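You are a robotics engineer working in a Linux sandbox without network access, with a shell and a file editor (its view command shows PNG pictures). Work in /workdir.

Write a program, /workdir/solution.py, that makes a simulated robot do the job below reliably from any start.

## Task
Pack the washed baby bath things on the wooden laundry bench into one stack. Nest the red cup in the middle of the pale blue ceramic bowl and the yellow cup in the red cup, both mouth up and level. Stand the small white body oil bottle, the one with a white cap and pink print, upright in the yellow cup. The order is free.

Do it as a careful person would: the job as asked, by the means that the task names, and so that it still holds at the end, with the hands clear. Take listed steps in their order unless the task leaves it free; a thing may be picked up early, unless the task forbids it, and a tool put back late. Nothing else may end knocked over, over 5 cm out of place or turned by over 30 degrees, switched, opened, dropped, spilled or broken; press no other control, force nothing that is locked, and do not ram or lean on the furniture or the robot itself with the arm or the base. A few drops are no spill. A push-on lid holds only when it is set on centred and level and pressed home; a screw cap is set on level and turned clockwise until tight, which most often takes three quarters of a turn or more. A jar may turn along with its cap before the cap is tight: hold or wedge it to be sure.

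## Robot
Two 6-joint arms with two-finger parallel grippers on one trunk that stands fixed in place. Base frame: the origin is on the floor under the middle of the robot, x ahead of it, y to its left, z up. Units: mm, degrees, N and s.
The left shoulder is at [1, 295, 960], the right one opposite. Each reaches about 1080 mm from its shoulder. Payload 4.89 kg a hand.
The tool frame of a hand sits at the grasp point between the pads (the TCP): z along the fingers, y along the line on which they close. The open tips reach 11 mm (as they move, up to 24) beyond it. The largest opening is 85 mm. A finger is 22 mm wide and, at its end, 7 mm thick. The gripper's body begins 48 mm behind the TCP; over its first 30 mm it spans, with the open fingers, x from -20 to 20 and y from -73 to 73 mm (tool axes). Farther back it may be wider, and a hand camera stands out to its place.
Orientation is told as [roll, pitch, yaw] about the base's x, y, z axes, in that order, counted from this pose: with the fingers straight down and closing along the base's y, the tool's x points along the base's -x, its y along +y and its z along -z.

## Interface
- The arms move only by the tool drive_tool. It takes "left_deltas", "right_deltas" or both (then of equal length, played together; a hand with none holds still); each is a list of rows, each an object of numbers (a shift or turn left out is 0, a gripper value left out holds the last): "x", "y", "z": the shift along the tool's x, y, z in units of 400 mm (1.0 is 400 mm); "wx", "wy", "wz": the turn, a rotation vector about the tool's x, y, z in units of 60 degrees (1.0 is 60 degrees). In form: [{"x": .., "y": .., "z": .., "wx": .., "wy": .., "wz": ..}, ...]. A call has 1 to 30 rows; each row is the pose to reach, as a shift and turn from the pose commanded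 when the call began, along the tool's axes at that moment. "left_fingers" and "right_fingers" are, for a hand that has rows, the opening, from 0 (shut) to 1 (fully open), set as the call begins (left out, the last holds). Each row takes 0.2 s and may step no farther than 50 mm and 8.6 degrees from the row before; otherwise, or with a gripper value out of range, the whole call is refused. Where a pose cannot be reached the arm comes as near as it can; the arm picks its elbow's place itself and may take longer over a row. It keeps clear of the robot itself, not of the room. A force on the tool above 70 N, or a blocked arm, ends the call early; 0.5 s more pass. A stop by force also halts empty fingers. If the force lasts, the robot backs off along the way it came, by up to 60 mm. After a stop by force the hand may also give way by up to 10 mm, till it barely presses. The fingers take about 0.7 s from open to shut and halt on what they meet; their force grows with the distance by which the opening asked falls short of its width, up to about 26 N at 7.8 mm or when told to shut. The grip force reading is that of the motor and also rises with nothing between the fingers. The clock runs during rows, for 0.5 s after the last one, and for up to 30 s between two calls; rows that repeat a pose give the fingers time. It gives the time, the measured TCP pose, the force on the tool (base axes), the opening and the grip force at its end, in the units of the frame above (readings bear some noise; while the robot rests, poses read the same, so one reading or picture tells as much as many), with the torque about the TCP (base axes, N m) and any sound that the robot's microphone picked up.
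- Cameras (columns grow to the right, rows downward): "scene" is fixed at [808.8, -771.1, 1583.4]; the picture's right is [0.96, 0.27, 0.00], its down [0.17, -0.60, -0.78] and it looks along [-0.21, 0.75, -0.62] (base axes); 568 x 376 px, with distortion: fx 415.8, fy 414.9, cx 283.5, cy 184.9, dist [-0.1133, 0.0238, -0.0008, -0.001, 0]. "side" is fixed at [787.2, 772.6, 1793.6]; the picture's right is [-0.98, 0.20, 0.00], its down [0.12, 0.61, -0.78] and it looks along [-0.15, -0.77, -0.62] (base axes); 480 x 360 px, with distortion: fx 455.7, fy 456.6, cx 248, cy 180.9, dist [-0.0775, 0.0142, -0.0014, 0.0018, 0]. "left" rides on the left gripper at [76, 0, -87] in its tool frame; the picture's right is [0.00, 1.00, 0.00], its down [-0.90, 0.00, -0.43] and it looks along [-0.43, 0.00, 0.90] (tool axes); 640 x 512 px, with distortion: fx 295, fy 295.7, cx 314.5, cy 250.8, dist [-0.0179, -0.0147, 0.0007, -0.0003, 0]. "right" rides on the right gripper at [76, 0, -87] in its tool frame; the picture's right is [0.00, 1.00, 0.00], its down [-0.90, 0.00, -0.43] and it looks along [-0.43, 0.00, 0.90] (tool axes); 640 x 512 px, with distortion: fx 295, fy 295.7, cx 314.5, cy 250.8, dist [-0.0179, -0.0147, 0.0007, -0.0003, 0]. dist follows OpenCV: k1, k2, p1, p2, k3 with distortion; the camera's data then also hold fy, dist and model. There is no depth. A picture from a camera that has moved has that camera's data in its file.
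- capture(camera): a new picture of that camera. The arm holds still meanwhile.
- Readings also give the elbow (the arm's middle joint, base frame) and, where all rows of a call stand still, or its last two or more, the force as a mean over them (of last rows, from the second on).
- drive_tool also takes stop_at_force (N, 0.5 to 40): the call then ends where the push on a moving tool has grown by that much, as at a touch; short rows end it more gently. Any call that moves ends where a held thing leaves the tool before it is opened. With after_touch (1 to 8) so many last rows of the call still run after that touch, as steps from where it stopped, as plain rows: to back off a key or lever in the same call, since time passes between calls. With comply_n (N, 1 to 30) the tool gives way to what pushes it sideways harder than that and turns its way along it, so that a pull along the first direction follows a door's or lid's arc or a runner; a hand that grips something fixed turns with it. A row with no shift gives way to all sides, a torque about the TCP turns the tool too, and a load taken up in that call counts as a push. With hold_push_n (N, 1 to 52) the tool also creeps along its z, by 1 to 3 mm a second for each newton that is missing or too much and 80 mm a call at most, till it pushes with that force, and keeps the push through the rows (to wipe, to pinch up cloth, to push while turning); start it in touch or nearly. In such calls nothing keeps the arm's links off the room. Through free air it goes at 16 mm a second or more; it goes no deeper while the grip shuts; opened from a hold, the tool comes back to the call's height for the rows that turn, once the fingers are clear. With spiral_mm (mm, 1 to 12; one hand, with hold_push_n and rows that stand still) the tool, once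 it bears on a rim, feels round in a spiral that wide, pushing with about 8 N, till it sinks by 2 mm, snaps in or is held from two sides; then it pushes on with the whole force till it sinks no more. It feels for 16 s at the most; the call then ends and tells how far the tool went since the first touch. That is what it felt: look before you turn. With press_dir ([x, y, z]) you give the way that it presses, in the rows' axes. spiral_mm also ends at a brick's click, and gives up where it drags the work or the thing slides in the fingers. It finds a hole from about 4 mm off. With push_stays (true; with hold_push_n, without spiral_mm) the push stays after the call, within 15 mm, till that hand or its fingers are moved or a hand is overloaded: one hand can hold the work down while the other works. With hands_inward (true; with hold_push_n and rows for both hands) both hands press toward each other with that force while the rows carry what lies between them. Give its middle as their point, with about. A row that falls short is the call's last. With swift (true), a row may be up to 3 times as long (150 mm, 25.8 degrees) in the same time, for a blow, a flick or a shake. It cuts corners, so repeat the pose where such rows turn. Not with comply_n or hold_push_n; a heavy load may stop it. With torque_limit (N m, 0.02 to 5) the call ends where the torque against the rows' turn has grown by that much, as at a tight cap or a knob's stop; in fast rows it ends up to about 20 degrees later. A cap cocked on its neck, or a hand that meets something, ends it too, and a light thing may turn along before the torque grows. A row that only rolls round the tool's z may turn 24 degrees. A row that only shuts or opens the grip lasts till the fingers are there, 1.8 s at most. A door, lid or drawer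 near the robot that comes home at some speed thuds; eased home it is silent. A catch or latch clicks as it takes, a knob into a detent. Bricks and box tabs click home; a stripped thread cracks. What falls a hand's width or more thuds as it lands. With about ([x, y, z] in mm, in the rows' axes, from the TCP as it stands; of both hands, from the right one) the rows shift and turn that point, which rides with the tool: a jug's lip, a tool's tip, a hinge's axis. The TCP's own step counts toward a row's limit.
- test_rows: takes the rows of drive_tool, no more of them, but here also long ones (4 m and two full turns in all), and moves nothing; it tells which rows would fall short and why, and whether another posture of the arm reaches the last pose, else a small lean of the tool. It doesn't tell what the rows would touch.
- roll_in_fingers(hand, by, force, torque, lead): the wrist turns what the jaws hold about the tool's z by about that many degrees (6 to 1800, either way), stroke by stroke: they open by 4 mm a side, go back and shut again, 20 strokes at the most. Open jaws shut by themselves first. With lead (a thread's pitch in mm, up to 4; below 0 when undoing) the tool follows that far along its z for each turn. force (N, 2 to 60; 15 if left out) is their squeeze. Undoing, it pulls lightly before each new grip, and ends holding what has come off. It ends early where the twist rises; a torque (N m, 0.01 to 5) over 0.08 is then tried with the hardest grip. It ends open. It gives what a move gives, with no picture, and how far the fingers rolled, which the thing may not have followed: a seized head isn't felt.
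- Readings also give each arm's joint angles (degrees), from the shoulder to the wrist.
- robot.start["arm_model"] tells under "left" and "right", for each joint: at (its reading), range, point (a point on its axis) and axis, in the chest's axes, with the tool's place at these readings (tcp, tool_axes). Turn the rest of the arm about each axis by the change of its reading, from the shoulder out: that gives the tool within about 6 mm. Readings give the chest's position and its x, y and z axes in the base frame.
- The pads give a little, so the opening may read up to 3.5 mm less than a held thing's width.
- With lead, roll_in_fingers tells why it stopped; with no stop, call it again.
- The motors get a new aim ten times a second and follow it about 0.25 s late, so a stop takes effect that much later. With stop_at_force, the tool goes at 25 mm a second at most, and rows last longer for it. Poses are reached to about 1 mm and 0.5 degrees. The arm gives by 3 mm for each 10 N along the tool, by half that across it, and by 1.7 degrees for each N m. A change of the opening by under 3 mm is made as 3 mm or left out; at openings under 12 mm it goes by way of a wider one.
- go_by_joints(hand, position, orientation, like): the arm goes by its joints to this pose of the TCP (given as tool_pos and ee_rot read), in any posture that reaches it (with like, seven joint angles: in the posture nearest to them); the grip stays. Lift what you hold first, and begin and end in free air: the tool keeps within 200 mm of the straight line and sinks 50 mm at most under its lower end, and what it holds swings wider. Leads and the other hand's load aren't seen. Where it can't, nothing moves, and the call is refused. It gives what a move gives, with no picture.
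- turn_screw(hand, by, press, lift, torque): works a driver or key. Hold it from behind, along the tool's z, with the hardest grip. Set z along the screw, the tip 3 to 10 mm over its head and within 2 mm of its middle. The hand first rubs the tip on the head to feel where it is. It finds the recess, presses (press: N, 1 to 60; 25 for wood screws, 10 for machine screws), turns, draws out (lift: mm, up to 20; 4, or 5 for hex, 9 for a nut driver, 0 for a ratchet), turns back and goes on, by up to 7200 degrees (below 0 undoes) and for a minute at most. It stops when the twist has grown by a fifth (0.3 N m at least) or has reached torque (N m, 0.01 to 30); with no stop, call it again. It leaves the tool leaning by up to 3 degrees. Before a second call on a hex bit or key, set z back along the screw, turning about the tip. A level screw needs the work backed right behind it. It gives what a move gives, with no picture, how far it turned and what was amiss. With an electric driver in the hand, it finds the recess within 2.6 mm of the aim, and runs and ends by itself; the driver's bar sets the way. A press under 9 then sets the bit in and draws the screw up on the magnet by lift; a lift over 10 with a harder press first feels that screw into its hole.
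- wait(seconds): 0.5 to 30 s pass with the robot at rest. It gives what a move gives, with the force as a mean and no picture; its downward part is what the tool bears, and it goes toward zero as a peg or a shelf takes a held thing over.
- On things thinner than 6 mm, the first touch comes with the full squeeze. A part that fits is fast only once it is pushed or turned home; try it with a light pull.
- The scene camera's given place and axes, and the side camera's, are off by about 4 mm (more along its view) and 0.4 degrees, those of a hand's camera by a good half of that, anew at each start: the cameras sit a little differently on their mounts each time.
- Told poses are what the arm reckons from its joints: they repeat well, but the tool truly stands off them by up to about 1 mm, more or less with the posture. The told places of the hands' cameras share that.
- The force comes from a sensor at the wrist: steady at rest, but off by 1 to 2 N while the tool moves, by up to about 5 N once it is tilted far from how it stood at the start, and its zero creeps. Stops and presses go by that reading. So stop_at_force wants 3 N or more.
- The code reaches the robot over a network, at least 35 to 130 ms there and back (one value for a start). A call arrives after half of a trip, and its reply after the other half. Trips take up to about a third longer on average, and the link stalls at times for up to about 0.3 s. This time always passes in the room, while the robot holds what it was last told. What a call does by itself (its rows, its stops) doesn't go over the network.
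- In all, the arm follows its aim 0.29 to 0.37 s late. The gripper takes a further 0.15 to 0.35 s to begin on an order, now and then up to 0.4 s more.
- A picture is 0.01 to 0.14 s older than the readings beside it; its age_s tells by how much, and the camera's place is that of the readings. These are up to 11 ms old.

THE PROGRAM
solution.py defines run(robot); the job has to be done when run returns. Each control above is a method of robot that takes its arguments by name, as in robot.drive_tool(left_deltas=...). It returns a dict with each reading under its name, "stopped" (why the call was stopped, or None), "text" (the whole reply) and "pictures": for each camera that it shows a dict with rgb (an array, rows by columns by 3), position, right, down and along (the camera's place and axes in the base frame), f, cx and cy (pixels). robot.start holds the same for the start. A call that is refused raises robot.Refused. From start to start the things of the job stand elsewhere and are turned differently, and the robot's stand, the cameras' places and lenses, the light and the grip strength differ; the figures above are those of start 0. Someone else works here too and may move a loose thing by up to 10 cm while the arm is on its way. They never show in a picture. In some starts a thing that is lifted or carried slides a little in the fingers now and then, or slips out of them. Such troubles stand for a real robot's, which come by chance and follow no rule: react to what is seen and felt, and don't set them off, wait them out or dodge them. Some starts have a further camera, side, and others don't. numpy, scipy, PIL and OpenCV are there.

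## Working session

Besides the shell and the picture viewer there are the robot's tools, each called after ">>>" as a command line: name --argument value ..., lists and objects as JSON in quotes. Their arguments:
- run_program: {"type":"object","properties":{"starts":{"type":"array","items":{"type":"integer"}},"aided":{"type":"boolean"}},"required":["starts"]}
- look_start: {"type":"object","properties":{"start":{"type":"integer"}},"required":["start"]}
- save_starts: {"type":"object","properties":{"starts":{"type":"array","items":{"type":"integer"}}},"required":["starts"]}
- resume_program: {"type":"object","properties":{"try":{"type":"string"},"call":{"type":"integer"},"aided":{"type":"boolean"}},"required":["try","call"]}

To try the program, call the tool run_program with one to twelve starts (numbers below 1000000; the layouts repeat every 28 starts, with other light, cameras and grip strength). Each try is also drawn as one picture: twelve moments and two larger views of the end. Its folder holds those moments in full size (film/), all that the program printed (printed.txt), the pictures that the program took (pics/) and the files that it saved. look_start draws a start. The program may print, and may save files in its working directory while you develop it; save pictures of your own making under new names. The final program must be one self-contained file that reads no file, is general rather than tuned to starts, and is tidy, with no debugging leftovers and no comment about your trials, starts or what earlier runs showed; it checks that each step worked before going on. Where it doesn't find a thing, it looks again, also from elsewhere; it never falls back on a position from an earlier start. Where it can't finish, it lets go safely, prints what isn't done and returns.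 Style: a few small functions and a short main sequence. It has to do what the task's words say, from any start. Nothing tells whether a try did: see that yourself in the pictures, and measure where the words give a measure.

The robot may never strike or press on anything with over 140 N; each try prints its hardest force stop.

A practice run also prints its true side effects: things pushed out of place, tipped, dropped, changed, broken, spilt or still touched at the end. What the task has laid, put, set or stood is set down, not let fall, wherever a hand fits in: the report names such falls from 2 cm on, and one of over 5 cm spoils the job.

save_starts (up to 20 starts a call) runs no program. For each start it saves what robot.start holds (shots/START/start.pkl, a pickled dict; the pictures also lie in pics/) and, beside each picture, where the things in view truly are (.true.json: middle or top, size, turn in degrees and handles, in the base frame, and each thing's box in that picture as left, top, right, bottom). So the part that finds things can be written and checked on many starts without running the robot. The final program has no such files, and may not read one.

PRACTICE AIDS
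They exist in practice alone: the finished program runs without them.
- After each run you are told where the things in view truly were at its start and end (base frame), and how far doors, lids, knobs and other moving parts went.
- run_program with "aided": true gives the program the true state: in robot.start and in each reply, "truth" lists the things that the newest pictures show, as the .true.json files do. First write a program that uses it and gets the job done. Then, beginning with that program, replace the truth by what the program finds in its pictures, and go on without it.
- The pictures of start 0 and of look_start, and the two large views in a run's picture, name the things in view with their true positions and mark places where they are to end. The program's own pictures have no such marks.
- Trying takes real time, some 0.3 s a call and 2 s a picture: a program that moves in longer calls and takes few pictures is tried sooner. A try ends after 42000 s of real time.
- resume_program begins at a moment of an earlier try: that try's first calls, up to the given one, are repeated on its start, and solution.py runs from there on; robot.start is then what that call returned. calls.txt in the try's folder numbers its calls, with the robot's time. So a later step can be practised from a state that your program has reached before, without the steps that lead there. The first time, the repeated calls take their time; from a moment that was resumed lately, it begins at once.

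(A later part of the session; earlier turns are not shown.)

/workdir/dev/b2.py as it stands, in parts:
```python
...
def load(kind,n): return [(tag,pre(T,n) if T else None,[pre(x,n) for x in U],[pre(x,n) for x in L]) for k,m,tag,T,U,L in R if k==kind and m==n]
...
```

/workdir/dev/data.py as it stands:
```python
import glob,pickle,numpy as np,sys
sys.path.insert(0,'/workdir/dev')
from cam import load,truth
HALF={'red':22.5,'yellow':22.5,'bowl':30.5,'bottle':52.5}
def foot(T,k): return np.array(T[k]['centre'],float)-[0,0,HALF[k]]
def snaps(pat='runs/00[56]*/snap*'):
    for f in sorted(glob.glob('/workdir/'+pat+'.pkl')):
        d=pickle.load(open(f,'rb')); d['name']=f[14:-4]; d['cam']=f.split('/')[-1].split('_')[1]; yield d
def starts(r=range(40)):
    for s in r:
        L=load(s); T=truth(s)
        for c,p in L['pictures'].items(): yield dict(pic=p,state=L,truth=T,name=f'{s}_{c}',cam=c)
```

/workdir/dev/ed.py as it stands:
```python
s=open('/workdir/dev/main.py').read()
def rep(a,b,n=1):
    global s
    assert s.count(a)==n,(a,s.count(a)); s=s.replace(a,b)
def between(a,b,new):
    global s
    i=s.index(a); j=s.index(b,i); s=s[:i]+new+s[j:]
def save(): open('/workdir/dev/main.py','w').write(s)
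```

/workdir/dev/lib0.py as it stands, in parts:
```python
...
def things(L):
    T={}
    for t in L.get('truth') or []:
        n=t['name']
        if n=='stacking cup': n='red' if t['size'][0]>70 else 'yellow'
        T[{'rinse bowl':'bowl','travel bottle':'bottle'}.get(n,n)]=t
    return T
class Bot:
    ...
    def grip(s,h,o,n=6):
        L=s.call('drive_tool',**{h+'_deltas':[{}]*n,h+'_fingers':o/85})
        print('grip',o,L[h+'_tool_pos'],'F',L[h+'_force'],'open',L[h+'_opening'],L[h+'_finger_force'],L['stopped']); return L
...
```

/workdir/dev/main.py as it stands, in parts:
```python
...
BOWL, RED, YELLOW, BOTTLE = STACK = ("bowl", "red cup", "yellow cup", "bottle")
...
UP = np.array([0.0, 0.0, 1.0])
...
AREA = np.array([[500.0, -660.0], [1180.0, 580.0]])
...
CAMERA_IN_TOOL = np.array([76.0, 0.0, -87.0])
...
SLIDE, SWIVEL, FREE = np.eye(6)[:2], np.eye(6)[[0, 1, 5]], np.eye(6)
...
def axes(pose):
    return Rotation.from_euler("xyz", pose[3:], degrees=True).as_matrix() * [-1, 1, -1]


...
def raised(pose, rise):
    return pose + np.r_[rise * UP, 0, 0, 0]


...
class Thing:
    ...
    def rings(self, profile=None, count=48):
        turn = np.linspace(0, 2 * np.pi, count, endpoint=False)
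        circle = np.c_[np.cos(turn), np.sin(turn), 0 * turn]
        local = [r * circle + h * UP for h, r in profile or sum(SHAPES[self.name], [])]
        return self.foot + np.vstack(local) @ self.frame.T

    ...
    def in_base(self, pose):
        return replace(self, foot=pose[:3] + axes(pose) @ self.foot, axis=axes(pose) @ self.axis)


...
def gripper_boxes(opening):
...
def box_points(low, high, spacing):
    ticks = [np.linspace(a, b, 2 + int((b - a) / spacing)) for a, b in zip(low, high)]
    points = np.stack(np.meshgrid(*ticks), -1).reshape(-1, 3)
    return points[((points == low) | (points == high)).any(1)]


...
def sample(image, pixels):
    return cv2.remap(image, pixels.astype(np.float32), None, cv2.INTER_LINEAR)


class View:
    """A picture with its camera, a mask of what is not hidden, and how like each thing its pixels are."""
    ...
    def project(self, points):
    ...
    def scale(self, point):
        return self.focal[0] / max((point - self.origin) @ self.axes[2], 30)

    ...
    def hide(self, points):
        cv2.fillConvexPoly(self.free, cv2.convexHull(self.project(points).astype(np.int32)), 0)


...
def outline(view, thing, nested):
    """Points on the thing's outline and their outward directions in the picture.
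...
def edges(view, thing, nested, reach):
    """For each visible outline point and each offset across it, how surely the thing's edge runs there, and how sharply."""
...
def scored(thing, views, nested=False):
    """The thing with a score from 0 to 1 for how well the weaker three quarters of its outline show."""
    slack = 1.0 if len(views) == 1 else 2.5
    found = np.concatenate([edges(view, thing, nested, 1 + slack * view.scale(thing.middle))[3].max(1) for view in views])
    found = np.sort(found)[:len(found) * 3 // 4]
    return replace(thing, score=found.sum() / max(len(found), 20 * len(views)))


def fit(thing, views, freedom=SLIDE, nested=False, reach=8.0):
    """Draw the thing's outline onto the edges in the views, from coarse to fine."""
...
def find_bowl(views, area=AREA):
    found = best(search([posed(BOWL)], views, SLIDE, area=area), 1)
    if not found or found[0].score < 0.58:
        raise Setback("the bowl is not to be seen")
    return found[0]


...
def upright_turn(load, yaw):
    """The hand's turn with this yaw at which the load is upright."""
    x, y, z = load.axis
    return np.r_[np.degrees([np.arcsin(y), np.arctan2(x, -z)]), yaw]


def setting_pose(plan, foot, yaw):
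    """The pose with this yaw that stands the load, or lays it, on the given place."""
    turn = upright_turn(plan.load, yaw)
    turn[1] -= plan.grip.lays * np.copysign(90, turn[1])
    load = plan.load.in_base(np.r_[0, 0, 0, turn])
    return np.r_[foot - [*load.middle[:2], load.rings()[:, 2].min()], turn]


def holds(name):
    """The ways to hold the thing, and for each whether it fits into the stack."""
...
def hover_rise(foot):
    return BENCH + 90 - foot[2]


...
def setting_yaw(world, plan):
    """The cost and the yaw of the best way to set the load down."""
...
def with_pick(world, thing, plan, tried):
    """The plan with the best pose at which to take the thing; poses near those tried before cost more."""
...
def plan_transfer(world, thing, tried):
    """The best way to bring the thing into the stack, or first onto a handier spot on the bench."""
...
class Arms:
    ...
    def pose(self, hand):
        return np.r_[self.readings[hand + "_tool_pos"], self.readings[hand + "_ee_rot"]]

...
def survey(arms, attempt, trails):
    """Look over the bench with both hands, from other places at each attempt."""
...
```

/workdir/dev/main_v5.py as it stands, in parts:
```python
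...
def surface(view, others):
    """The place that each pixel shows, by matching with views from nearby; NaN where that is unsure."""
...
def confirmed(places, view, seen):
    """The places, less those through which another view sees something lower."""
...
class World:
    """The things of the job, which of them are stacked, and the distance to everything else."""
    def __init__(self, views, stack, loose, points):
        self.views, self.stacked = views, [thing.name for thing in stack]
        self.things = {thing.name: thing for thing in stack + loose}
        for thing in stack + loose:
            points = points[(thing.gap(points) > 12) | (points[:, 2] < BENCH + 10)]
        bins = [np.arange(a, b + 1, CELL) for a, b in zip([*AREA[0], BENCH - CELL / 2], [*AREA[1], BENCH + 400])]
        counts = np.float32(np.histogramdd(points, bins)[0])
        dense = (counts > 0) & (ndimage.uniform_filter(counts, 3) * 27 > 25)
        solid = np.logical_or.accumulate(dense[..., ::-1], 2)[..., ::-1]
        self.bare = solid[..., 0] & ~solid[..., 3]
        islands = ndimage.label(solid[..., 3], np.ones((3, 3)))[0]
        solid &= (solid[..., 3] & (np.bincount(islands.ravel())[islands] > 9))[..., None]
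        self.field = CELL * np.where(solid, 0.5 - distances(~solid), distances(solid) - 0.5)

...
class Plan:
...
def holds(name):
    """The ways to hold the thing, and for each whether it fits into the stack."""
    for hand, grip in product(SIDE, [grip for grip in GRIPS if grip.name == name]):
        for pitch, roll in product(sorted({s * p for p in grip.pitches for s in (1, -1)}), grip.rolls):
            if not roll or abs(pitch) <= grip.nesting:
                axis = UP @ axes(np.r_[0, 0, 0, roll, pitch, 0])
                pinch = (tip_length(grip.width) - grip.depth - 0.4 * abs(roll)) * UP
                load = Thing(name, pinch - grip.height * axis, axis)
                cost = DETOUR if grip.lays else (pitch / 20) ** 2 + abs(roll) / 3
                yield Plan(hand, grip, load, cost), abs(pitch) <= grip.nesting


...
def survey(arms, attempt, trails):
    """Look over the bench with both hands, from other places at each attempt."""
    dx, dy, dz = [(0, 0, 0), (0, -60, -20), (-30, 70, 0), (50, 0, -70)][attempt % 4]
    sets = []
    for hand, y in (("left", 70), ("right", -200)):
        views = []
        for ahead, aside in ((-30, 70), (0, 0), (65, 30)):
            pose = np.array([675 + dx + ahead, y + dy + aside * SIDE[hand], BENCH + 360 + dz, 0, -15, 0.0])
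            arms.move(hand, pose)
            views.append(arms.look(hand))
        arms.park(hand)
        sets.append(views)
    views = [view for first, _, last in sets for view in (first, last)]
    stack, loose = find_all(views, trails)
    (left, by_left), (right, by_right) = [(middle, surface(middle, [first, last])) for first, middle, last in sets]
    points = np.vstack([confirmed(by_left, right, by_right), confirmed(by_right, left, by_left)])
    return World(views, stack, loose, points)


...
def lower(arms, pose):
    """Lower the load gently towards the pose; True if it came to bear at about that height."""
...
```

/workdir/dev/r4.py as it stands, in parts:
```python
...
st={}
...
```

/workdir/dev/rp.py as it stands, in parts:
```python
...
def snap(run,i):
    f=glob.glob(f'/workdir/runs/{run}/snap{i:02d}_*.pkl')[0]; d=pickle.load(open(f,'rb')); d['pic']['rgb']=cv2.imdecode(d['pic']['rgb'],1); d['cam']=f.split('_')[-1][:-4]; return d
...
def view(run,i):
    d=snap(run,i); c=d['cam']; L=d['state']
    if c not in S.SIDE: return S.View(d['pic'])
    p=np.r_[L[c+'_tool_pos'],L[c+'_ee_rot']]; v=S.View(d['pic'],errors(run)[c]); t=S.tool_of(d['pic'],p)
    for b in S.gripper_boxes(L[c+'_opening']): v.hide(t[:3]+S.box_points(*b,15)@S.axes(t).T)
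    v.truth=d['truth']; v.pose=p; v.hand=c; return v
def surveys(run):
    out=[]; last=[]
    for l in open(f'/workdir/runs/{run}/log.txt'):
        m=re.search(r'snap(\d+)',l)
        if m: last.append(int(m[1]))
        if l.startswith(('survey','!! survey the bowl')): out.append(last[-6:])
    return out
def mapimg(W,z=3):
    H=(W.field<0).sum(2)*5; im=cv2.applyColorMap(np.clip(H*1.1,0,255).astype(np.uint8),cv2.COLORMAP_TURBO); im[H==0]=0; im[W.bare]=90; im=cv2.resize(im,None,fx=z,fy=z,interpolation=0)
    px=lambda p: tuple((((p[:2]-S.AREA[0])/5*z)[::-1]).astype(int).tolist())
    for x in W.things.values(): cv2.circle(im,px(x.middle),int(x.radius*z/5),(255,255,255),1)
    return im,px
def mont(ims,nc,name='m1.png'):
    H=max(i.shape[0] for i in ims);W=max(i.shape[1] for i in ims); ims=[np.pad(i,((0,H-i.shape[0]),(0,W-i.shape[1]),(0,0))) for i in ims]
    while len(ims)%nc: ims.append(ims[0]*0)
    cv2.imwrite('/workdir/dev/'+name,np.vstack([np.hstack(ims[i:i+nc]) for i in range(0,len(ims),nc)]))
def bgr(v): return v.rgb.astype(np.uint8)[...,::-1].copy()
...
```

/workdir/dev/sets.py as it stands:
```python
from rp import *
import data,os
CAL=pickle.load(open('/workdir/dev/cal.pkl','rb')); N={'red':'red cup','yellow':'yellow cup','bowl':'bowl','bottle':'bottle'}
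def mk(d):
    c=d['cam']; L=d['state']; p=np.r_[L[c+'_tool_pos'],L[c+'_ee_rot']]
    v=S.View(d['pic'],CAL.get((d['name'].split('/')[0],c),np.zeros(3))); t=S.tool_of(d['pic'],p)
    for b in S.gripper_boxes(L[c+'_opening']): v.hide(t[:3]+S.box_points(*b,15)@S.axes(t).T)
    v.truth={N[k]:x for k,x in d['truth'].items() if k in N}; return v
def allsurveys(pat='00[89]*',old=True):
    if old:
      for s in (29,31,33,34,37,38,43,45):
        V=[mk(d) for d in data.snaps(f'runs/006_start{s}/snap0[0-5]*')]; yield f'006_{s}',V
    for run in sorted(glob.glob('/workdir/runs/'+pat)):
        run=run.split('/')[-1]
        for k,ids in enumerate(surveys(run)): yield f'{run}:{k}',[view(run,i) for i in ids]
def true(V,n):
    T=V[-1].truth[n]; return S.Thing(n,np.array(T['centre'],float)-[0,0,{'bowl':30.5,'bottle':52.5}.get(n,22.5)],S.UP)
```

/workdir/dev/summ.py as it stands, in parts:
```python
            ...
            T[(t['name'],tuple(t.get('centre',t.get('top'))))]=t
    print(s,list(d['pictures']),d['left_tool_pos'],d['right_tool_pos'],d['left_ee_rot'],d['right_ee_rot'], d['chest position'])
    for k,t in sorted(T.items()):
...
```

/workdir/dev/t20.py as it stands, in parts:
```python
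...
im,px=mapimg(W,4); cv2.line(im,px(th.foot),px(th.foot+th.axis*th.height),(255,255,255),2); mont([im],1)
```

```bash
cd /workdir/dev; cat t20.py; cat r4.py; cat > n1.py <<'E'
from sets import *
from main import *
run='016_start168'; ids=surveys(run)[3]; V=[view(run,i) for i in ids]; vs=[V[i] for i in (0,2,3,5)]
bowl=find_bowl(vs); st=[bowl]
for n in STACK[1:]:
    t=fit(Thing(n,st[-1].foot+4*UP,UP),vs,nested=True,reach=4); f=fit(t,vs,FREE,nested=True,reach=2); st.append(t); print(n,t.score,t.middle,f.tilt,f.score,[round(float(scored(t,[v],True).score),2) for v in vs])
ims=[]
for v in vs:
    c=v.project(t.middle).astype(int); Z=5; im=cv2.resize(bgr(v),None,fx=Z,fy=Z,interpolation=cv2.INTER_CUBIC)
    pts,_,_,sure,_=edges(v,t,True,1+2.5*v.scale(t.middle))
    for p,s in zip(v.project(pts),sure.max(1)): cv2.circle(im,tuple(((p+.5)*Z).astype(int).tolist()),2,(0,int(255*s),int(255*(1-s))),-1)
    ims.append(im[max(c[1]-70,0)*Z:(c[1]+70)*Z,max(c[0]-70,0)*Z:(c[0]+70)*Z])
mont(ims,2)
E
python n1.py
```

```text
from sets import *
import sys
run,k=sys.argv[1].split(':'); run=run.replace('_','_start'); V=[view(run,i) for i in surveys(run)[int(k)]]
class A:
    def __init__(s): s.V=list(V)
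    def move(s,*a): pass
    def park(s,*a): pass
    def look(s,h): return s.V.pop(0)
T0=snap(run,5)['truth']; T=V[-1].truth
trails={n:[np.array(T0[n]['centre']),np.array(T['bowl']['centre'])] for n in S.STACK[1:] if np.abs(np.subtract(T0[n]['centre'],T[n]['centre'])).max()>10}
W=S.survey(A(),0,trails); th=W.things[S.STACK[len(W.stacked)]]; print(th, W.free_spots(th))
S.cramped=lambda r:max(18-r,0)**2/8
for h,n in S.holds(th.name):
    p=S.with_pick(W,th,h,[])
    if p.pose is not None:
        print(p.hand,p.grip.height,S.upright_turn(p.load,0)[1].round(),round(p.cost),p.pose.round(),round(W.room(p.hand,p.pose,p.grip.approach,ignore=[th.name],hollow=W.stacked),1),[round(min(S.setting_yaw(W,S.replace(p,spot=s))[0],999)) for s in W.free_spots(th)[:4]])
im,px=mapimg(W,4); cv2.line(im,px(th.foot),px(th.foot+th.axis*th.height),(255,255,255),2); mont([im],1)
from sets import *
from b1 import events
from dataclasses import replace
import sys
st={}
def test(tag,vs,T,kind):
    bowl=S.fit(true(vs,'bowl'),vs,reach=5); st.setdefault((kind,'bowl'),[]).append((bowl.score,S.apart(bowl,true(vs,'bowl')),0,0))
    prev=bowl; ins=[n for n in S.STACK[1:] if S.apart(true(vs,n),true(vs,'bowl'))<12 and T[n]['centre'][2]<970]
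    for n in S.STACK[1:]:
        t=S.fit(S.Thing(n,prev.foot+4*S.UP,S.UP),vs,nested=True,reach=4)
        if n not in ins:
            if S.apart(true(vs,n),bowl)>30: st.setdefault((kind,n,'absent'),[]).append((t.score,S.apart(t,prev),0,0))
            break
        f=S.fit(t,vs,S.FREE,nested=True,reach=2); top=n==ins[-1]
        st.setdefault((kind,n,'top' if top else 'under'),[]).append((t.score,S.apart(t,prev),f.tilt,f.score))
        if top and (f.tilt>7 or t.score<.5): print(tag,n,round(t.score,2),round(f.tilt),round(f.score,2),T[n]['tilt'])
        prev=t
if sys.argv[1]=='s':
  for tag,V in allsurveys('0[01][089]*',old=False): test(tag,[V[i] for i in (0,2,3,5)],V[-1].truth,'survey')
else:
  for run in sorted(glob.glob('/workdir/runs/0[01][089]*')):
    run=run.split('/')[-1]
    if run[:3]<'008': continue
    loads={i:n for k,n,i in events(run) if k=='load'}
    for kind,n,i in events(run):
        if kind!='stack' or (run=='009_start107' and i>25): continue
        v=view(run,i)
        if i in loads: v.hide(true([v],loads[i]).rings())
        test(f'{run}:{i}',[v],v.truth,'hover' if i in loads else 'after')
for k,X in sorted(st.items()): X=np.array(X); print(k,len(X),'min',X.min(0).round(2),'med',np.median(X,0).round(2),'max',X.max(0).round(2))
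red cup 0.63886195 [636.94957318  12.47889446 926.5       ] 2.29618745091003 0.6536837 [0.71, 0.0, 0.51, 0.0]
yellow cup 0.68353033 [637.40784209  11.39474801 930.5       ] 3.1915377619784384 0.69145715 [0.64, 0.0, 0.7, 0.0]
bottle 0.3719684727489948 [637.36990388  12.64221347 967.        ] 0.6829611363442615 0.36074655689299107 [0.84, 0.0, 0.22, 0.0]
```

View /workdir/dev/m1.png

```text
read_image /workdir/dev/m1.png failed: ret.returncode=1, ret.stderr=b'convert: the picture is 1400x5110 pixels; each side may be at most 4096\n'
```

```bash
cd /workdir/dev; cat >> n1.py <<'E'
ims=[]
for v in V:
    im=bgr(v); pts,_,_,sure,_=edges(v,t,True,1+2.5*v.scale(t.middle)); im[v.free<.5]//=2
    for p,s in zip(v.project(pts),sure.max(1) if len(sure) else []): cv2.circle(im,tuple(((p+.5)).astype(int).tolist()),1,(0,int(255*s),int(255*(1-s))),-1)
    ims.append(im); print(v.project(t.middle), len(pts), scored(t,[v],True).score)
mont(ims,3)
E
python n1.py
```

```text
red cup 0.63886195 [636.94957318  12.47889446 926.5       ] 2.29618745091003 0.6536837 [0.71, 0.0, 0.51, 0.0]
yellow cup 0.68353033 [637.40784209  11.39474801 930.5       ] 3.1915377619784384 0.69145715 [0.64, 0.0, 0.7, 0.0]
bottle 0.3719684727489948 [637.36990388  12.64221347 967.        ] 0.6829611363442615 0.36074655689299107 [0.84, 0.0, 0.22, 0.0]
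[158.12253  62.55493] 39 0.841522202409547
[235.65216   19.882828] 25 0.842455244064331
[177.20502  -89.284195] 0 0.0
[633.99036  72.38281] 9 0.21577130556106566
[575.6239  27.4151] 45 0.6757111612594489
[660.05237 -71.73158] 0 0.0
```

View /workdir/dev/m1.png

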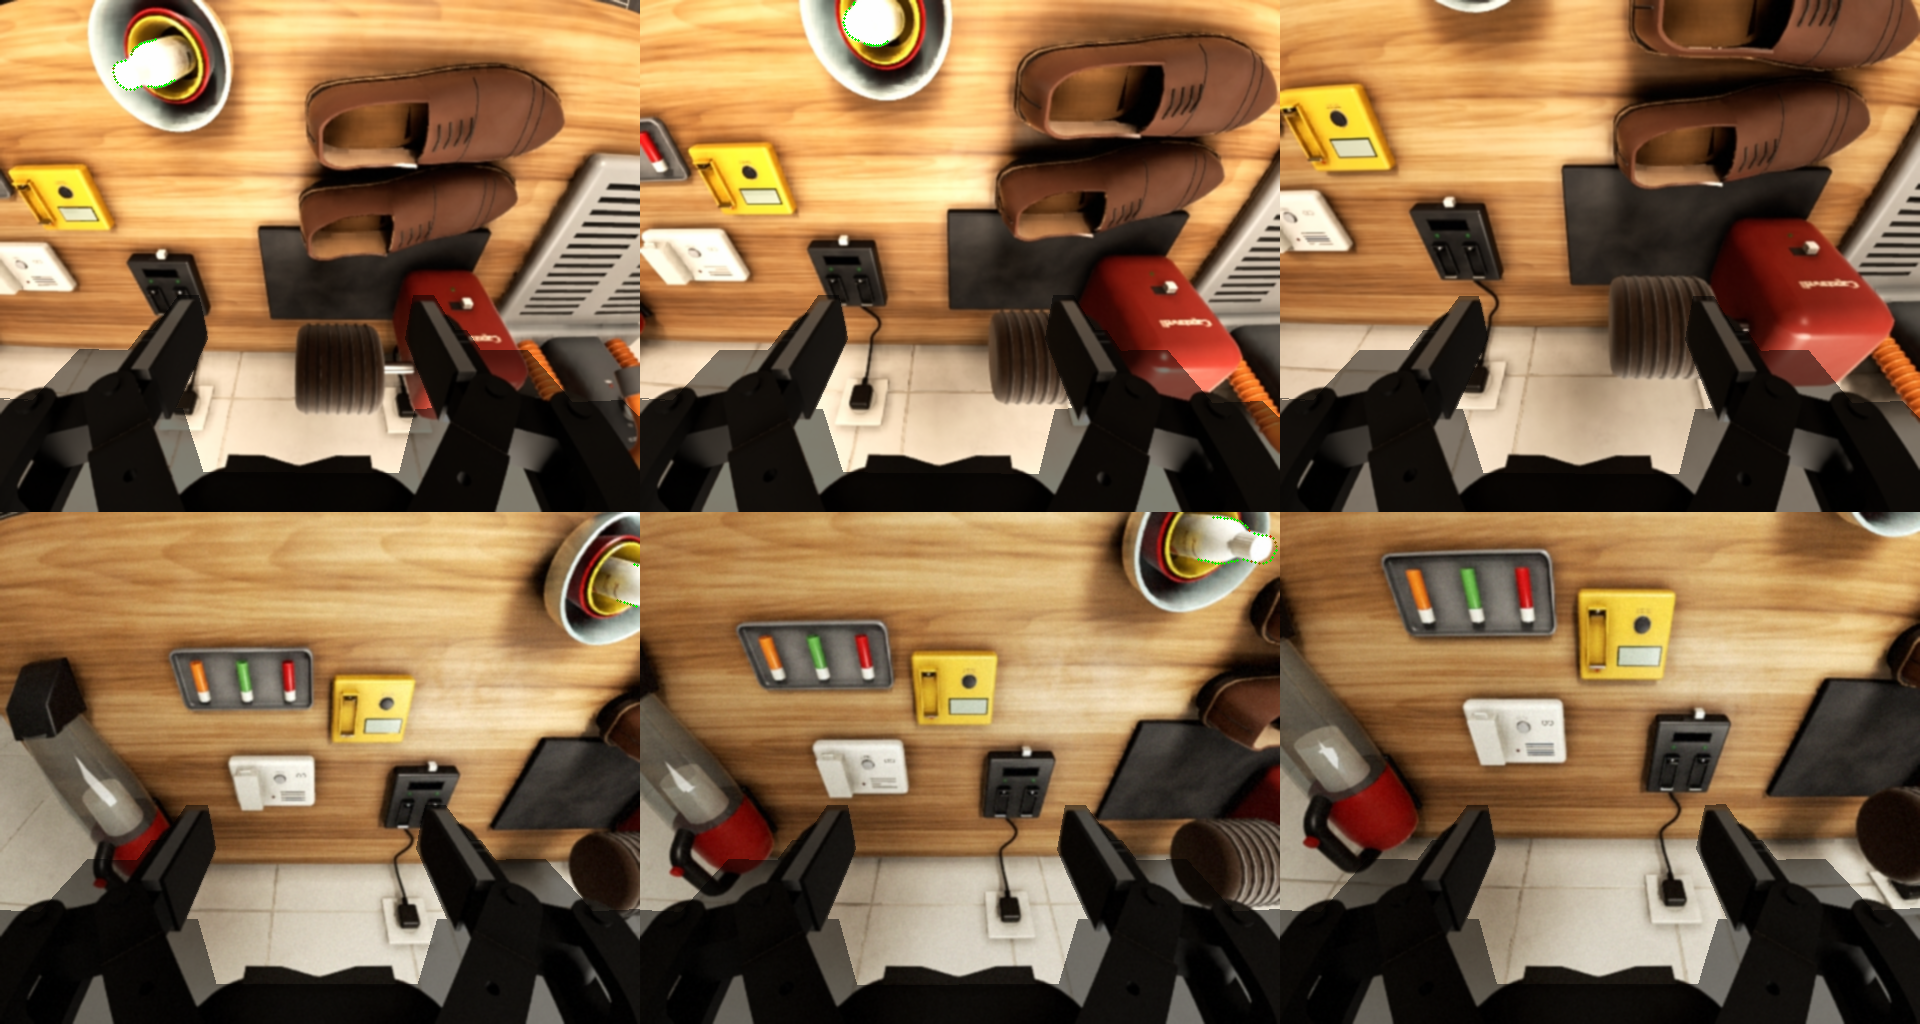

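```bash
cd /workdir/dev; cat > v1.py <<'E'
from sets import *
from main import *
import copy
run='016_start168'; V0=[view(run,i) for i in surveys(run)[0]]
def cover(d,ids,thing,nested):
    n=0
    for i in ids:
        v=V0[i]; t=replace(thing,foot=thing.foot-d); pts,_=outline(v,t,nested)
        n+=(sample(v.free,v.project(pts)[None])>.99).sum()
    return n*.75/(20*len(ids))
for d in [(0,0,0),(0,-60,-20),(-30,70,0),(50,0,-70),(-15,-60,-20),(-45,0,-20),(-20,0,30)]:
    print(d)
    for y in (-400,-250,-100,50,200):
        print(f'{y:5d} nested',' '.join('%.1f'%cover(np.array(d),(0,2,3,5),Thing(BOTTLE,np.array([x,y,912.]),UP),True) for x in (560,600,640,700,800)),'  loose',' '.join('%.1f'%cover(np.array(d),(0,2,3,5),Thing(YELLOW,np.array([x,y,900.]),UP),False) for x in (540,580,620,700,900,1000,1080)))
E
python v1.py; python t20.py 016_167:0 | head -3; cat > v2.py <<'E'
from sets import *
run='016_start167'; ims=[]
for k in (0,1):
    V=[view(run,i) for i in surveys(run)[k]]
    class A:
        def __init__(s): s.V=list(V)
        def move(s,*a): pass
        def park(s,*a): pass
        def look(s,h): return s.V.pop(0)
    W=S.survey(A(),0,{}); ims.append(mapimg(W,3)[0])
    if k==0: P=[bgr(V[i]) for i in (1,4)]
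mont(ims+P,2)
E
python v2.py
```

```text
(0, 0, 0)
 -400 nested 0.3 0.3 0.5 0.7 0.7   loose 0.3 0.7 0.9 1.4 2.4 2.7 2.7
 -250 nested 0.4 0.2 0.5 0.8 1.5   loose 0.4 0.9 1.3 2.5 2.7 2.7 2.7
 -100 nested 0.7 0.8 1.1 1.5 1.5   loose 0.7 1.4 1.7 2.7 2.7 2.5 2.3
   50 nested 0.4 0.6 1.1 1.4 1.5   loose 0.7 1.4 1.8 2.7 2.7 2.7 2.2
  200 nested 0.2 0.3 0.5 0.6 1.0   loose 0.3 0.7 0.8 1.9 2.7 2.7 2.7
(0, -60, -20)
 -400 nested 0.2 0.3 0.5 0.7 0.8   loose 0.3 0.7 0.8 1.4 2.7 2.7 2.7
 -250 nested 0.2 0.4 0.7 1.4 1.5   loose 0.5 1.1 1.6 2.7 2.7 2.7 2.1
 -100 nested 0.8 0.8 1.1 1.5 1.5   loose 0.7 1.4 1.7 2.7 2.7 2.3 2.2
   50 nested 0.2 0.3 0.7 0.9 1.6   loose 0.4 1.0 1.4 2.6 2.7 2.7 2.5
  200 nested 0.3 0.3 0.5 0.7 0.8   loose 0.3 0.7 0.9 1.4 2.5 2.7 2.6
(-30, 70, 0)
 -400 nested 0.4 0.6 0.7 0.8 0.8   loose 0.6 0.8 1.1 1.4 1.9 2.4 2.3
 -250 nested 0.3 0.4 0.6 0.7 1.2   loose 0.5 0.7 1.1 2.0 2.7 2.7 2.7
 -100 nested 0.5 0.9 1.4 1.5 1.5   loose 1.2 1.5 2.2 2.7 2.7 2.5 1.8
   50 nested 0.7 1.0 1.4 1.5 1.5   loose 1.2 1.5 2.2 2.7 2.7 2.3 2.1
  200 nested 0.3 0.4 0.8 1.2 1.6   loose 0.8 1.2 1.9 2.7 2.7 2.7 2.5
(50, 0, -70)
 -400 nested 0.0 0.2 0.4 0.7 0.8   loose 0.0 0.2 0.5 1.1 1.4 2.1 2.5
 -250 nested 0.0 0.2 0.3 0.7 0.8   loose 0.0 0.2 0.5 1.2 2.7 2.7 2.7
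 -100 nested 0.0 0.4 0.6 1.5 1.6   loose 0.0 0.5 1.2 2.2 2.7 2.2 1.7
   50 nested 0.0 0.2 0.3 0.7 1.6   loose 0.0 0.3 0.8 2.0 2.7 2.7 2.4
  200 nested 0.0 0.2 0.3 0.6 0.8   loose 0.0 0.2 0.5 1.1 2.3 2.7 2.7
(-15, -60, -20)
 -400 nested 0.3 0.3 0.6 0.7 0.8   loose 0.4 0.7 0.9 1.5 2.7 2.7 2.7
 -250 nested 0.3 0.4 0.9 1.4 1.5   loose 0.8 1.2 1.9 2.7 2.7 2.7 2.0
 -100 nested 0.8 0.8 1.5 1.5 1.6   loose 0.9 1.4 2.0 2.7 2.7 2.3 2.2
   50 nested 0.3 0.3 1.0 1.1 1.6   loose 0.6 1.1 1.6 2.7 2.7 2.7 2.5
  200 nested 0.3 0.3 0.7 0.7 0.8   loose 0.4 0.7 1.0 1.4 2.6 2.7 2.6
(-45, 0, -20)
 -400 nested 0.4 0.6 0.7 0.7 0.8   loose 0.7 0.9 1.2 1.4 2.6 2.7 2.7
 -250 nested 0.3 0.6 0.7 1.0 1.6   loose 0.8 1.2 1.9 2.6 2.7 2.7 2.4
 -100 nested 0.8 1.2 1.5 1.5 1.5   loose 1.4 1.8 2.5 2.7 2.6 2.2 2.2
   50 nested 0.5 1.1 1.4 1.5 1.6   loose 1.4 1.9 2.6 2.7 2.7 2.4 1.7
  200 nested 0.3 0.5 0.7 0.7 1.2   loose 0.7 0.9 1.3 2.0 2.7 2.7 2.5
(-20, 0, 30)
 -400 nested 0.3 0.3 0.7 0.7 0.7   loose 0.5 0.7 1.0 1.4 2.7 2.7 2.7
 -250 nested 0.3 0.3 1.1 1.2 1.5   loose 0.7 1.2 1.8 2.7 2.7 2.7 2.7
 -100 nested 0.7 0.8 1.4 1.4 1.5   loose 0.9 1.4 2.0 2.7 2.7 2.5 2.4
   50 nested 0.7 0.9 1.3 1.4 1.5   loose 1.1 1.4 2.1 2.7 2.7 2.7 2.2
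  200 nested 0.2 0.3 0.6 0.7 1.4   loose 0.4 0.8 1.4 2.3 2.7 2.7 2.7
Thing(name='red cup', foot=array([863.56236191,  58.7399825 , 900.        ]), axis=array([0., 0., 1.]), score=np.float32(0.8616467)) [array([842.5,   2.5, 900. ]), array([912.5,  -2.5, 900. ]), array([872.5, -62.5, 900. ]), array([987.5,  12.5, 900. ]), array([677.5,  82.5, 900. ]), array([ 742.5, -132.5,  900. ]), array([ 677.5, -162.5,  900. ]), array([ 737.5, -202.5,  900. ]), array([ 677.5, -242.5,  900. ]), array([ 717.5, -302.5,  900. ])]
left 45 -60.0 57 [862.  56. 947.   0. -60.  60.] -0.5 [88, 110, 172, 408]
left 45 -45.0 22 [862.  57. 947.   0. -45.  60.] 8.8 [53, 28, 5, 64]
```

View /workdir/dev/m1.png

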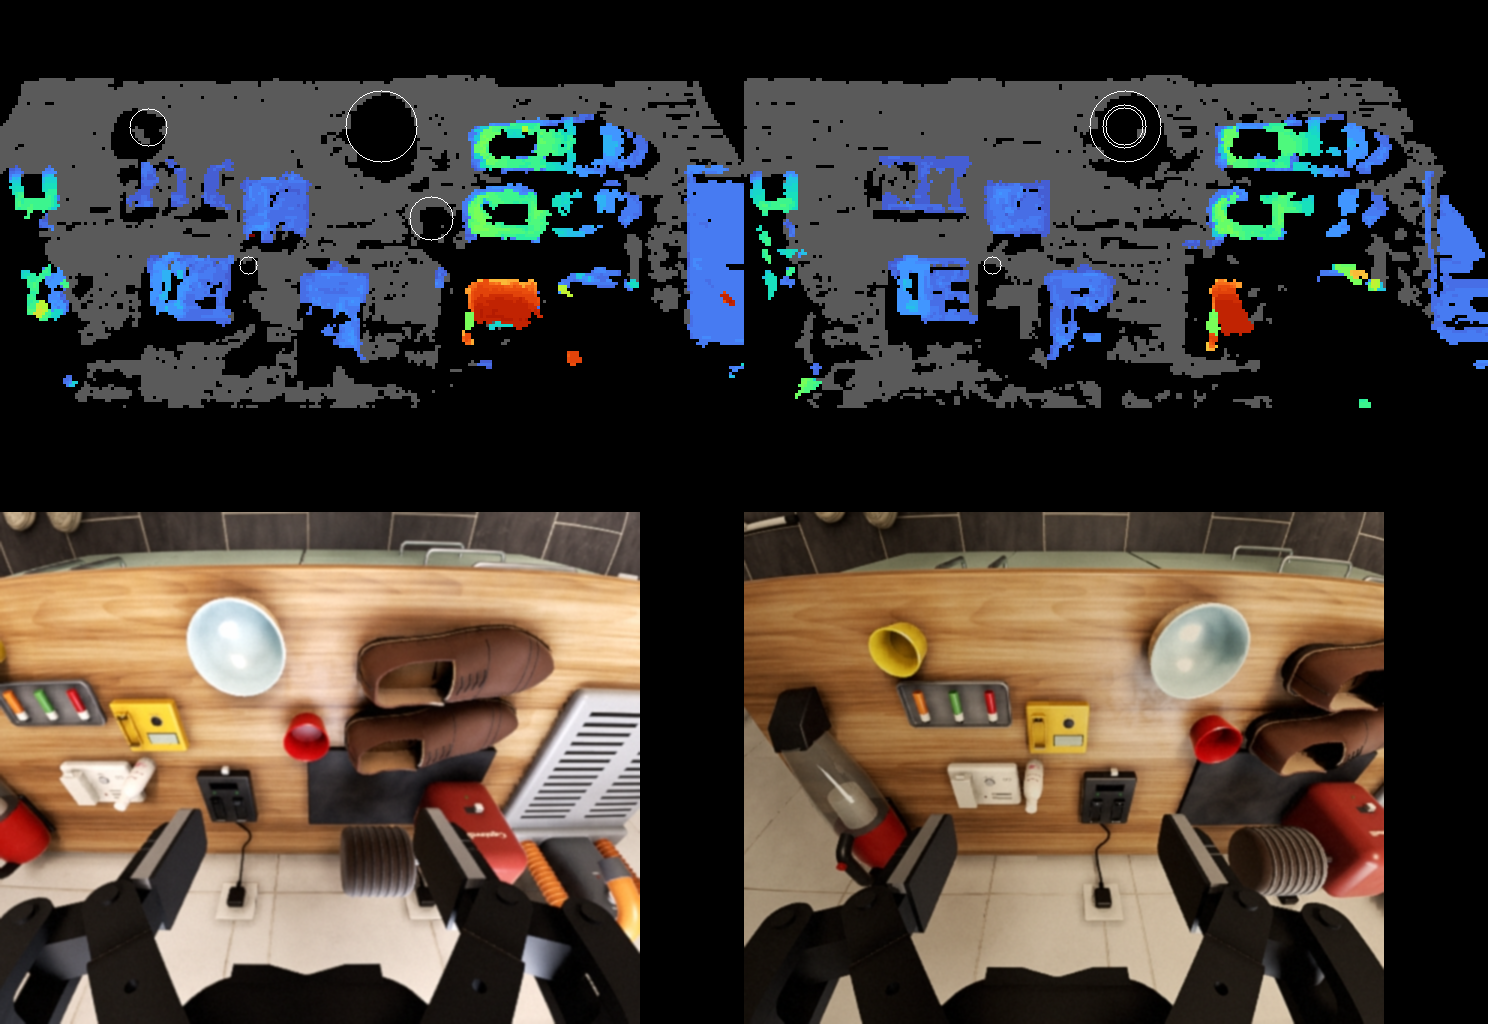

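```bash
cd /workdir/dev; cat > v3.py <<'E'
from sets import *
from main import *
run='016_start167'
V=[view(run,i) for i in surveys(run)[0]]
class A:
    def __init__(s): s.V=list(V)
    def move(s,*a): pass
    def park(s,*a): pass
    def look(s,h): return s.V.pop(0)
W=S.survey(A(),0,{})
b=W.things[BOWL]; W.things[RED]=Thing(RED,b.foot+4*UP,UP); W.things[YELLOW]=Thing(YELLOW,b.foot+8*UP,UP); W.stacked=[BOWL,RED,YELLOW]
th=W.things[BOTTLE]
for h,n in holds(BOTTLE):
    p=with_pick(W,th,h,[])
    if p.pose is not None: print(p.hand,upright_turn(p.load,0)[1].round(),round(p.cost,1),p.pose.round(),setting_yaw(W,p))
p=plan_transfer(W,th,[]); print(p.cost,p.pose)
H=(W.field<0).sum(2)*5; i,j=((th.foot[:2]-AREA[0])/5).astype(int); np.set_printoptions(linewidth=250); print(H[i-14:i+15,j-14:j+15])
E
python v3.py; grep -n -B12 -A6 "plan_transfer ('bottle', 'right', 44.5" ../runs/016_start167/log.txt | cut -c1-200
```

```text
right -65.0 53.4 [ 938. -251.  971.    0.  -65.   50.] (np.float64(5.315486291987517), 15)
right -55.0 50.2 [ 939. -250.  972.   -0.  -55.   50.] (np.float64(7.117037762672268), 15)
right -45.0 46.7 [ 942. -251.  974.    0.  -45.   80.] (np.float64(8.135477897625522), 15)
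right -35.0 47.6 [ 939. -248.  974.    0.  -35.   30.] (np.float64(8.14209332414434), 15)
right -25.0 46.4 [ 940. -244.  975.    0.  -25.  -30.] (np.float64(7.135619759165709), 15)
right -15.0 52.3 [ 941. -246.  976.    0.  -15.   20.] (np.float64(5.342352956682496), 15)
right 15.0 63.3 [ 942. -247.  976.    0.   15. -130.] (np.float64(7.643088267562869), -75)
right 25.0 55.1 [ 941. -248.  975.    0.   25. -120.] (np.float64(9.264427216866077), -75)
right 35.0 48.7 [ 942. -250.  974.    0.   35. -100.] (np.float64(10.087662089520265), -75)
right 45.0 46.8 [ 942. -251.  974.    0.   45. -100.] (np.float64(9.872750608209776), -75)
right 55.0 44.5 [ 942. -252.  972.    0.   55. -100.] (np.float64(8.599103292481331), -75)
right 65.0 64.4 [ 939. -252.  971.    0.   65. -120.] (np.float64(9.963473106268838), -105)
right -60.0 79.8 [ 933. -257.  964.    0.  -60.   50.] (np.float64(inf), -105)
right 60.0 54.2 [ 940. -261.  964.    0.   60. -100.] (np.float64(inf), -90)
44.53495985789101 [ 9.41883318e+02 -2.51788651e+02  9.72475130e+02  2.54444375e-14
  5.50000000e+01 -1.00000000e+02]
[[  0   0   0   0   0   0   0   0   0   0   0   0   0   0  30  35  35  35  35  35  45  40  30  30  30   0   0  30  35]
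 [  0   0   0   0   0   0   0   0   0   0   0   0   0  30  35  35  40  45  45  45  45  40  30  30   0   0  30  30  35]
 [  0   0   0   0   0   0   0   0   0   0   0   0   0  30  35  40  40  40  45  45  40  35  35  30   0   0  30  30  30]
 [  0   0   0   0   0   0   0   0   0   0   0   0   0  30  35  35   0   0   0  30  35  30   0  25   0   0   0   0   0]
 [  0   0   0   0   0   0   0   0   0   0   0   0   0   0  30 240 240   0   0  35  30  30  30   0   0   0   0   0   0]
 [  0   0   0   0   0   0   0   0   0   0   0   0   0   0  30   0   0   0   0  35  30  30  30   0   0   0   0   0   0]
 [  0   0   0   0   0   0   0   0   0   0   0   0   0   0   0   0   0   0   0  25  25  25  25   0   0   0   0   0   0]
 [  0   0   0   0   0   0   0   0   0   0   0   0   0   0   0   0   0   0   0   0   0   0   0   0   0   0   0   0   0]
 [  0   0   0   0   0   0   0   0   0   0   0   0   0   0   0   0   0   0   0   0   0   0   0   0   0   0   0   0   0]
 [  0   0   0   0   0   0   0   0   0   0   0   0   0   0   0   0   0   0   0   0   0   0   0   0   0   0   0   0   0]
 [  0   0   0   0   0   0   0   0   0   0   0   0   0   0   0   0   0   0   0   0   0   0   0   0   0   0   0   0   0]
 [  0  35   0   0   0   0   0   0  35  30   0   0   0   0   0   0   0   0   0   0   0   0   0   0   0   0   0   0   0]
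 [ 30  35  30  30  30  30  30  30  35  35   0   0   0   0   0   0   0   0   0   0   0   0   0   0   0   0   0   0   0]
 [ 35  35  35  25   0  35  35  30  35  35   0   0   0   0   0   0   0   0   0   0   0   0   0   0   0   0   0   0   0]
 [ 30  30  35  25  30  30  35  35  25   0   0   0   0   0   0   0   0   0   0   0   0   0   0   0   0   0   0   0   0]
 [ 30  35  35  35  30  30  35  35  25   0   0   0   0   0   0   0   0   0   0   0   0   0   0   0   0   0   0   0   0]
 [ 35  35  35  35  30  30  30  30  25   0   0   0   0   0   0   0   0   0   0   0   0   0   0   0   0   0   0   0   0]
 [ 35  35  35  30  30  30  30  25  25   0   0   0   0   0   0   0   0   0   0   0   0   0   0   0   0   0   0   0   0]
 [ 35  35  35  30  30  30  30  25  25   0   0   0   0   0   0   0   0   0   0   0   0   0   0   0   0   0   0   0   0]
 [ 30  30  35  30  30  30  30  30  25   0   0   0   0   0   0   0   0   0   0   0   0   0   0   0   0   0   0   0   0]
 [ 30   0  25  30  30   0  30  30  25   0   0   0   0   0   0   0   0   0   0   0   0   0   0   0   0   0   0   0   0]
 [ 30  35  35   0   0   0  30  25  25   0   0   0   0   0   0   0   0   0   0   0   0   0   0   0   0   0   0   0   0]
 [ 35  35   0   0  35  35  30  25  25   0   0   0   0   0   0   0   0   0   0   0   0   0   0   0   0   0   0   0   0]
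 [ 30  35   0   0  35  35  30  30   0   0   0   0   0   0   0   0   0   0   0   0   0   0   0   0   0   0   0   0   0]
 [ 35  30  30  30  35  35  30  25   0   0   0   0   0   0   0   0   0   0   0   0   0   0   0   0   0   0   0   0   0]
 [  0   0   0   0  30  35  30   0   0   0   0   0   0   0   0   0   0   0   0   0   0   0   0   0   0   0   0   0   0]
 [  0   0   0   0  30  35  30   0   0   0   0   0   0   0   0   0   0   0   0   0   0   0   0   0   0   0   0   0   0]
 [  0   0   0   0  30  30  30   0   0   0   0   0   0   0   0   0   0   0   0   0   0   0   0   0   0   0   0   0   0]
 [  0   0   0   0  35  35  35   0   0   0   0   0   0   0   0   0   0   0   0   0   0   0   0   0   0   0   0   0   0]]
67-   43 snap15 right
68-watch_load yellow cup@[710.0, -25.0, 1013.0] tilt 0 sc 0.61 err [-1.0, -0.5, 1.7]
69-watch_stack ['bowl@[711.0, -24.0, 930.0] tilt 0 sc 0.93 err [-0.0, -1.3, 0.5]', 'red cup@[711.0, -25.0, 926.0] tilt 0 sc 0.84 err [-0.4, -0.9, -0.5]']
70-   44 t103 right [711.2, -26.2, 970.0] [-0.1, -11.5, 14.9] Fz 0.6 open 60.5 15.5 stopped in row 14 (right hand): the force on the tool changed by as much as was asked; the commanded pose now  
71-          * yellow cup [712.0, -24.0, 944.0, 4]
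72-lower (True, 14.9, [710.3, -26.5, 955.1, 0.0, -11.5, 15.0])
73-   45 t105 right [711.2, -26.2, 970.0] [-0.1, -11.5, 14.9] Fz 0.1 open 68.4 0.1  
74-          * yellow cup [711.0, -24.0, 931.0, 0]
75-   46 t106 right [710.5, -26.0, 1049.8] [-0.1, -11.5, 14.9] Fz -0.5 open 68.4 0.1  
76-place 
77-   47 snap16 right
78-watch_stack ['bowl@[711.0, -24.0, 930.0] tilt 0 sc 0.93 err [-0.1, -1.4, 0.5]', 'red cup@[711.0, -25.0, 926.0] tilt 0 sc 0.69 err [0.4, -0.4, -0.5]', 'yellow cup@[710.0, -25.0, 930.0] tilt 0 sc 0.8
79:plan_transfer ('bottle', 'right', 44.5, [942.0, -252.0, 972.0, 0.0, 55.0, -100.0], None, 'grip', 68, 55.0, 'room', 2.0)
80-   48 t110 right [710.6, -26.0, 1049.8] [-0.1, -11.5, 14.9] Fz -0.3 open 62.3 0.1  
81-   49 t117 right [813.1, -240.5, 1210.0] [0.0, 44.9, -82.4] Fz 2.7 open 62.3 0.1  
82-   50 t120 right [942.6, -251.7, 1052.8] [0.3, 55.1, -99.9] Fz 2.9 open 62.3 0.1  
83-   51 snap17 right
84-sight bottle@[942.0, -245.0, 955.0] tilt 0 sc 0.76 err [0.1, -1.7, 0.5]
85-   52 t125 right [940.4, -251.2, 972.4] [0.3, 55.1, -99.9] Fz 3.0 open 62.3 0.0  
```

```bash
cd /workdir/dev; cat > v4.py <<'E'
from sets import *
from main import *
run='016_start167'; d=snap(run,19); pic=d['pic']; L=d['state']; p0=np.r_[L['right_tool_pos'],L['right_ee_rot']]
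cv2.imwrite('m1.png',pic['rgb'][...,::-1])
A=np.array([pic['right'],pic['down'],pic['along']])@axes(p0)
for n in STACK[1:]:
  for h,nests in holds(n):
    if not nests or h.hand=='left' or abs(h.load.axis[1])>.01: continue
    foot=np.array([700,0,900.+4*STACK.index(n)]); pose=raised(setting_pose(h,foot,0),hover_rise(foot)); a=A@axes(pose).T
    v=View(dict(pic,right=a[0],down=a[1],along=a[2],position=pose[:3]+axes(pose)@CAMERA_IN_TOOL))
    for b in gripper_boxes(h.grip.width-3): v.hide(pose[:3]+box_points(*b,15)@axes(pose).T)
    v.hide(h.load.in_base(pose).rings())
    print(n,round(pose[4]),[len(edges(v,Thing(m,np.array([700,0,900.+4*k]),UP),True,2)[0]) for k,m in enumerate(STACK[:STACK.index(n)])])
E
python v4.py
```

```text
red cup -20 [54]
red cup -10 [51]
red cup 0 [47]
red cup 10 [42]
red cup 20 [36]
yellow cup -20 [57, 50]
yellow cup -10 [54, 48]
yellow cup 0 [48, 44]
yellow cup 10 [42, 38]
yellow cup 20 [36, 23]
bottle -65 [38, 44, 54]
bottle -55 [40, 67, 72]
bottle -45 [54, 67, 66]
bottle -35 [65, 62, 60]
bottle -25 [64, 60, 58]
bottle -15 [63, 58, 56]
bottle 0 [55, 56, 54]
bottle 15 [48, 42, 42]
bottle 25 [42, 30, 28]
bottle 35 [48, 18, 18]
bottle 45 [33, 18, 21]
bottle 55 [8, 20, 22]
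bottle 65 [4, 21, 24]
```

View /workdir/dev/m1.png

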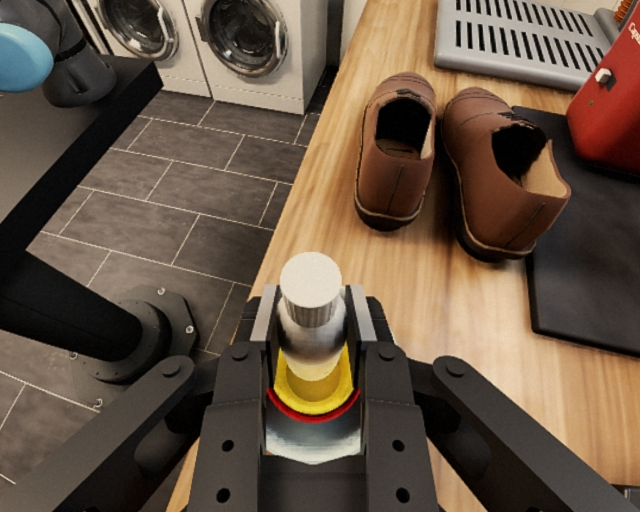

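```bash
cd /workdir/dev; python - <<'E'
import ed
from ed import rep,between,save
rep("[(0, 0, 0), (0, -60, -20), (-30, 70, 0), (50, 0, -70)]","[(0, 0, 0), (-15, -60, -20), (-30, 70, 0), (-45, 0, -20)]")
rep('''        islands = ndimage.label(solid[..., 3], np.ones((3, 3)))[0]
        solid &= (solid[..., 3] & (np.bincount(islands.ravel())[islands] > 9))[..., None]
''','''        # Specks and thin spikes are mismatches: what counts rests on a broad patch a little lower.
        islands = ndimage.label(solid, np.ones((3, 3, 1)) * [0, 1, 0])[0]
        broad = solid & (np.bincount(islands.ravel())[islands] > 9)
        solid &= broad[..., np.maximum(np.arange(solid.shape[2]) - 3, 3)]
''')
rep('''    """The ways to hold the thing, and for each whether it fits into the stack."""''','''    """The ways to hold the thing, and for each whether the hand fits into the stack and sees it."""''')
rep("yield Plan(hand, grip, load, cost), abs(pitch) <= grip.nesting","yield Plan(hand, grip, load, cost), abs(pitch) <= grip.nesting and pitch <= 25")
save()
E
cat > v5.py <<'E'
from sets import *
import main_v5 as O
from multiprocessing import Pool
def job(run):
    V=[view(run,i) for i in surveys(run)[0]]
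    sets=[V[:3],V[3:]]
    (left, by_left), (right, by_right) = [(middle, S.surface(middle, [first, last])) for first, middle, last in sets]
    points = np.vstack([S.confirmed(by_left, right, by_right), S.confirmed(by_right, left, by_left)])
    th=[true(V,n) for n in S.STACK]
    W=S.World([],th[:1],th[1:],points); W0=O.World([],th[:1],th[1:],points)
    H,H0=[(w.field<0).sum(2)*5 for w in (W,W0)]
    im=mapimg(W,2)[0]; d=cv2.resize(np.uint8(H0-H>15),None,fx=2,fy=2,interpolation=0); im[d>0]=(255,0,255)
    return run,im,(H0-H>15).sum(),(H0-H).max()
if __name__=='__main__':
    cv2.setNumThreads(1)
    runs=[r.split('/')[-1] for r in sorted(glob.glob('/workdir/runs/01[56]*'))][3:23]
    with Pool(2) as p: R=p.map(job,runs)
    for r in R: print(r[0],r[2:],end='; ')
    mont([r[1] for r in R],4)
E
time timeout 550 python v5.py
```

```text
015_start156 (np.int64(4), np.int64(75)); 015_start157 (np.int64(4), np.int64(80)); 015_start158 (np.int64(0), np.int64(5)); 015_start159 (np.int64(1), np.int64(35)); 015_start160 (np.int64(0), np.int64(10)); 015_start161 (np.int64(9), np.int64(30)); 015_start162 (np.int64(2), np.int64(45)); 015_start163 (np.int64(9), np.int64(230)); 015_start164 (np.int64(15), np.int64(75)); 016_start159 (np.int64(0), np.int64(15)); 016_start161 (np.int64(12), np.int64(50)); 016_start163 (np.int64(3), np.int64(30)); 016_start165 (np.int64(13), np.int64(55)); 016_start166 (np.int64(10), np.int64(45)); 016_start167 (np.int64(11), np.int64(190)); 016_start168 (np.int64(14), np.int64(100)); 016_start169 (np.int64(7), np.int64(45)); 016_start170 (np.int64(0), np.int64(10)); 016_start171 (np.int64(12), np.int64(210)); 016_start172 (np.int64(0), np.int64(0)); 
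real	1m1.774s
user	1m48.715s
sys	0m2.140s
```

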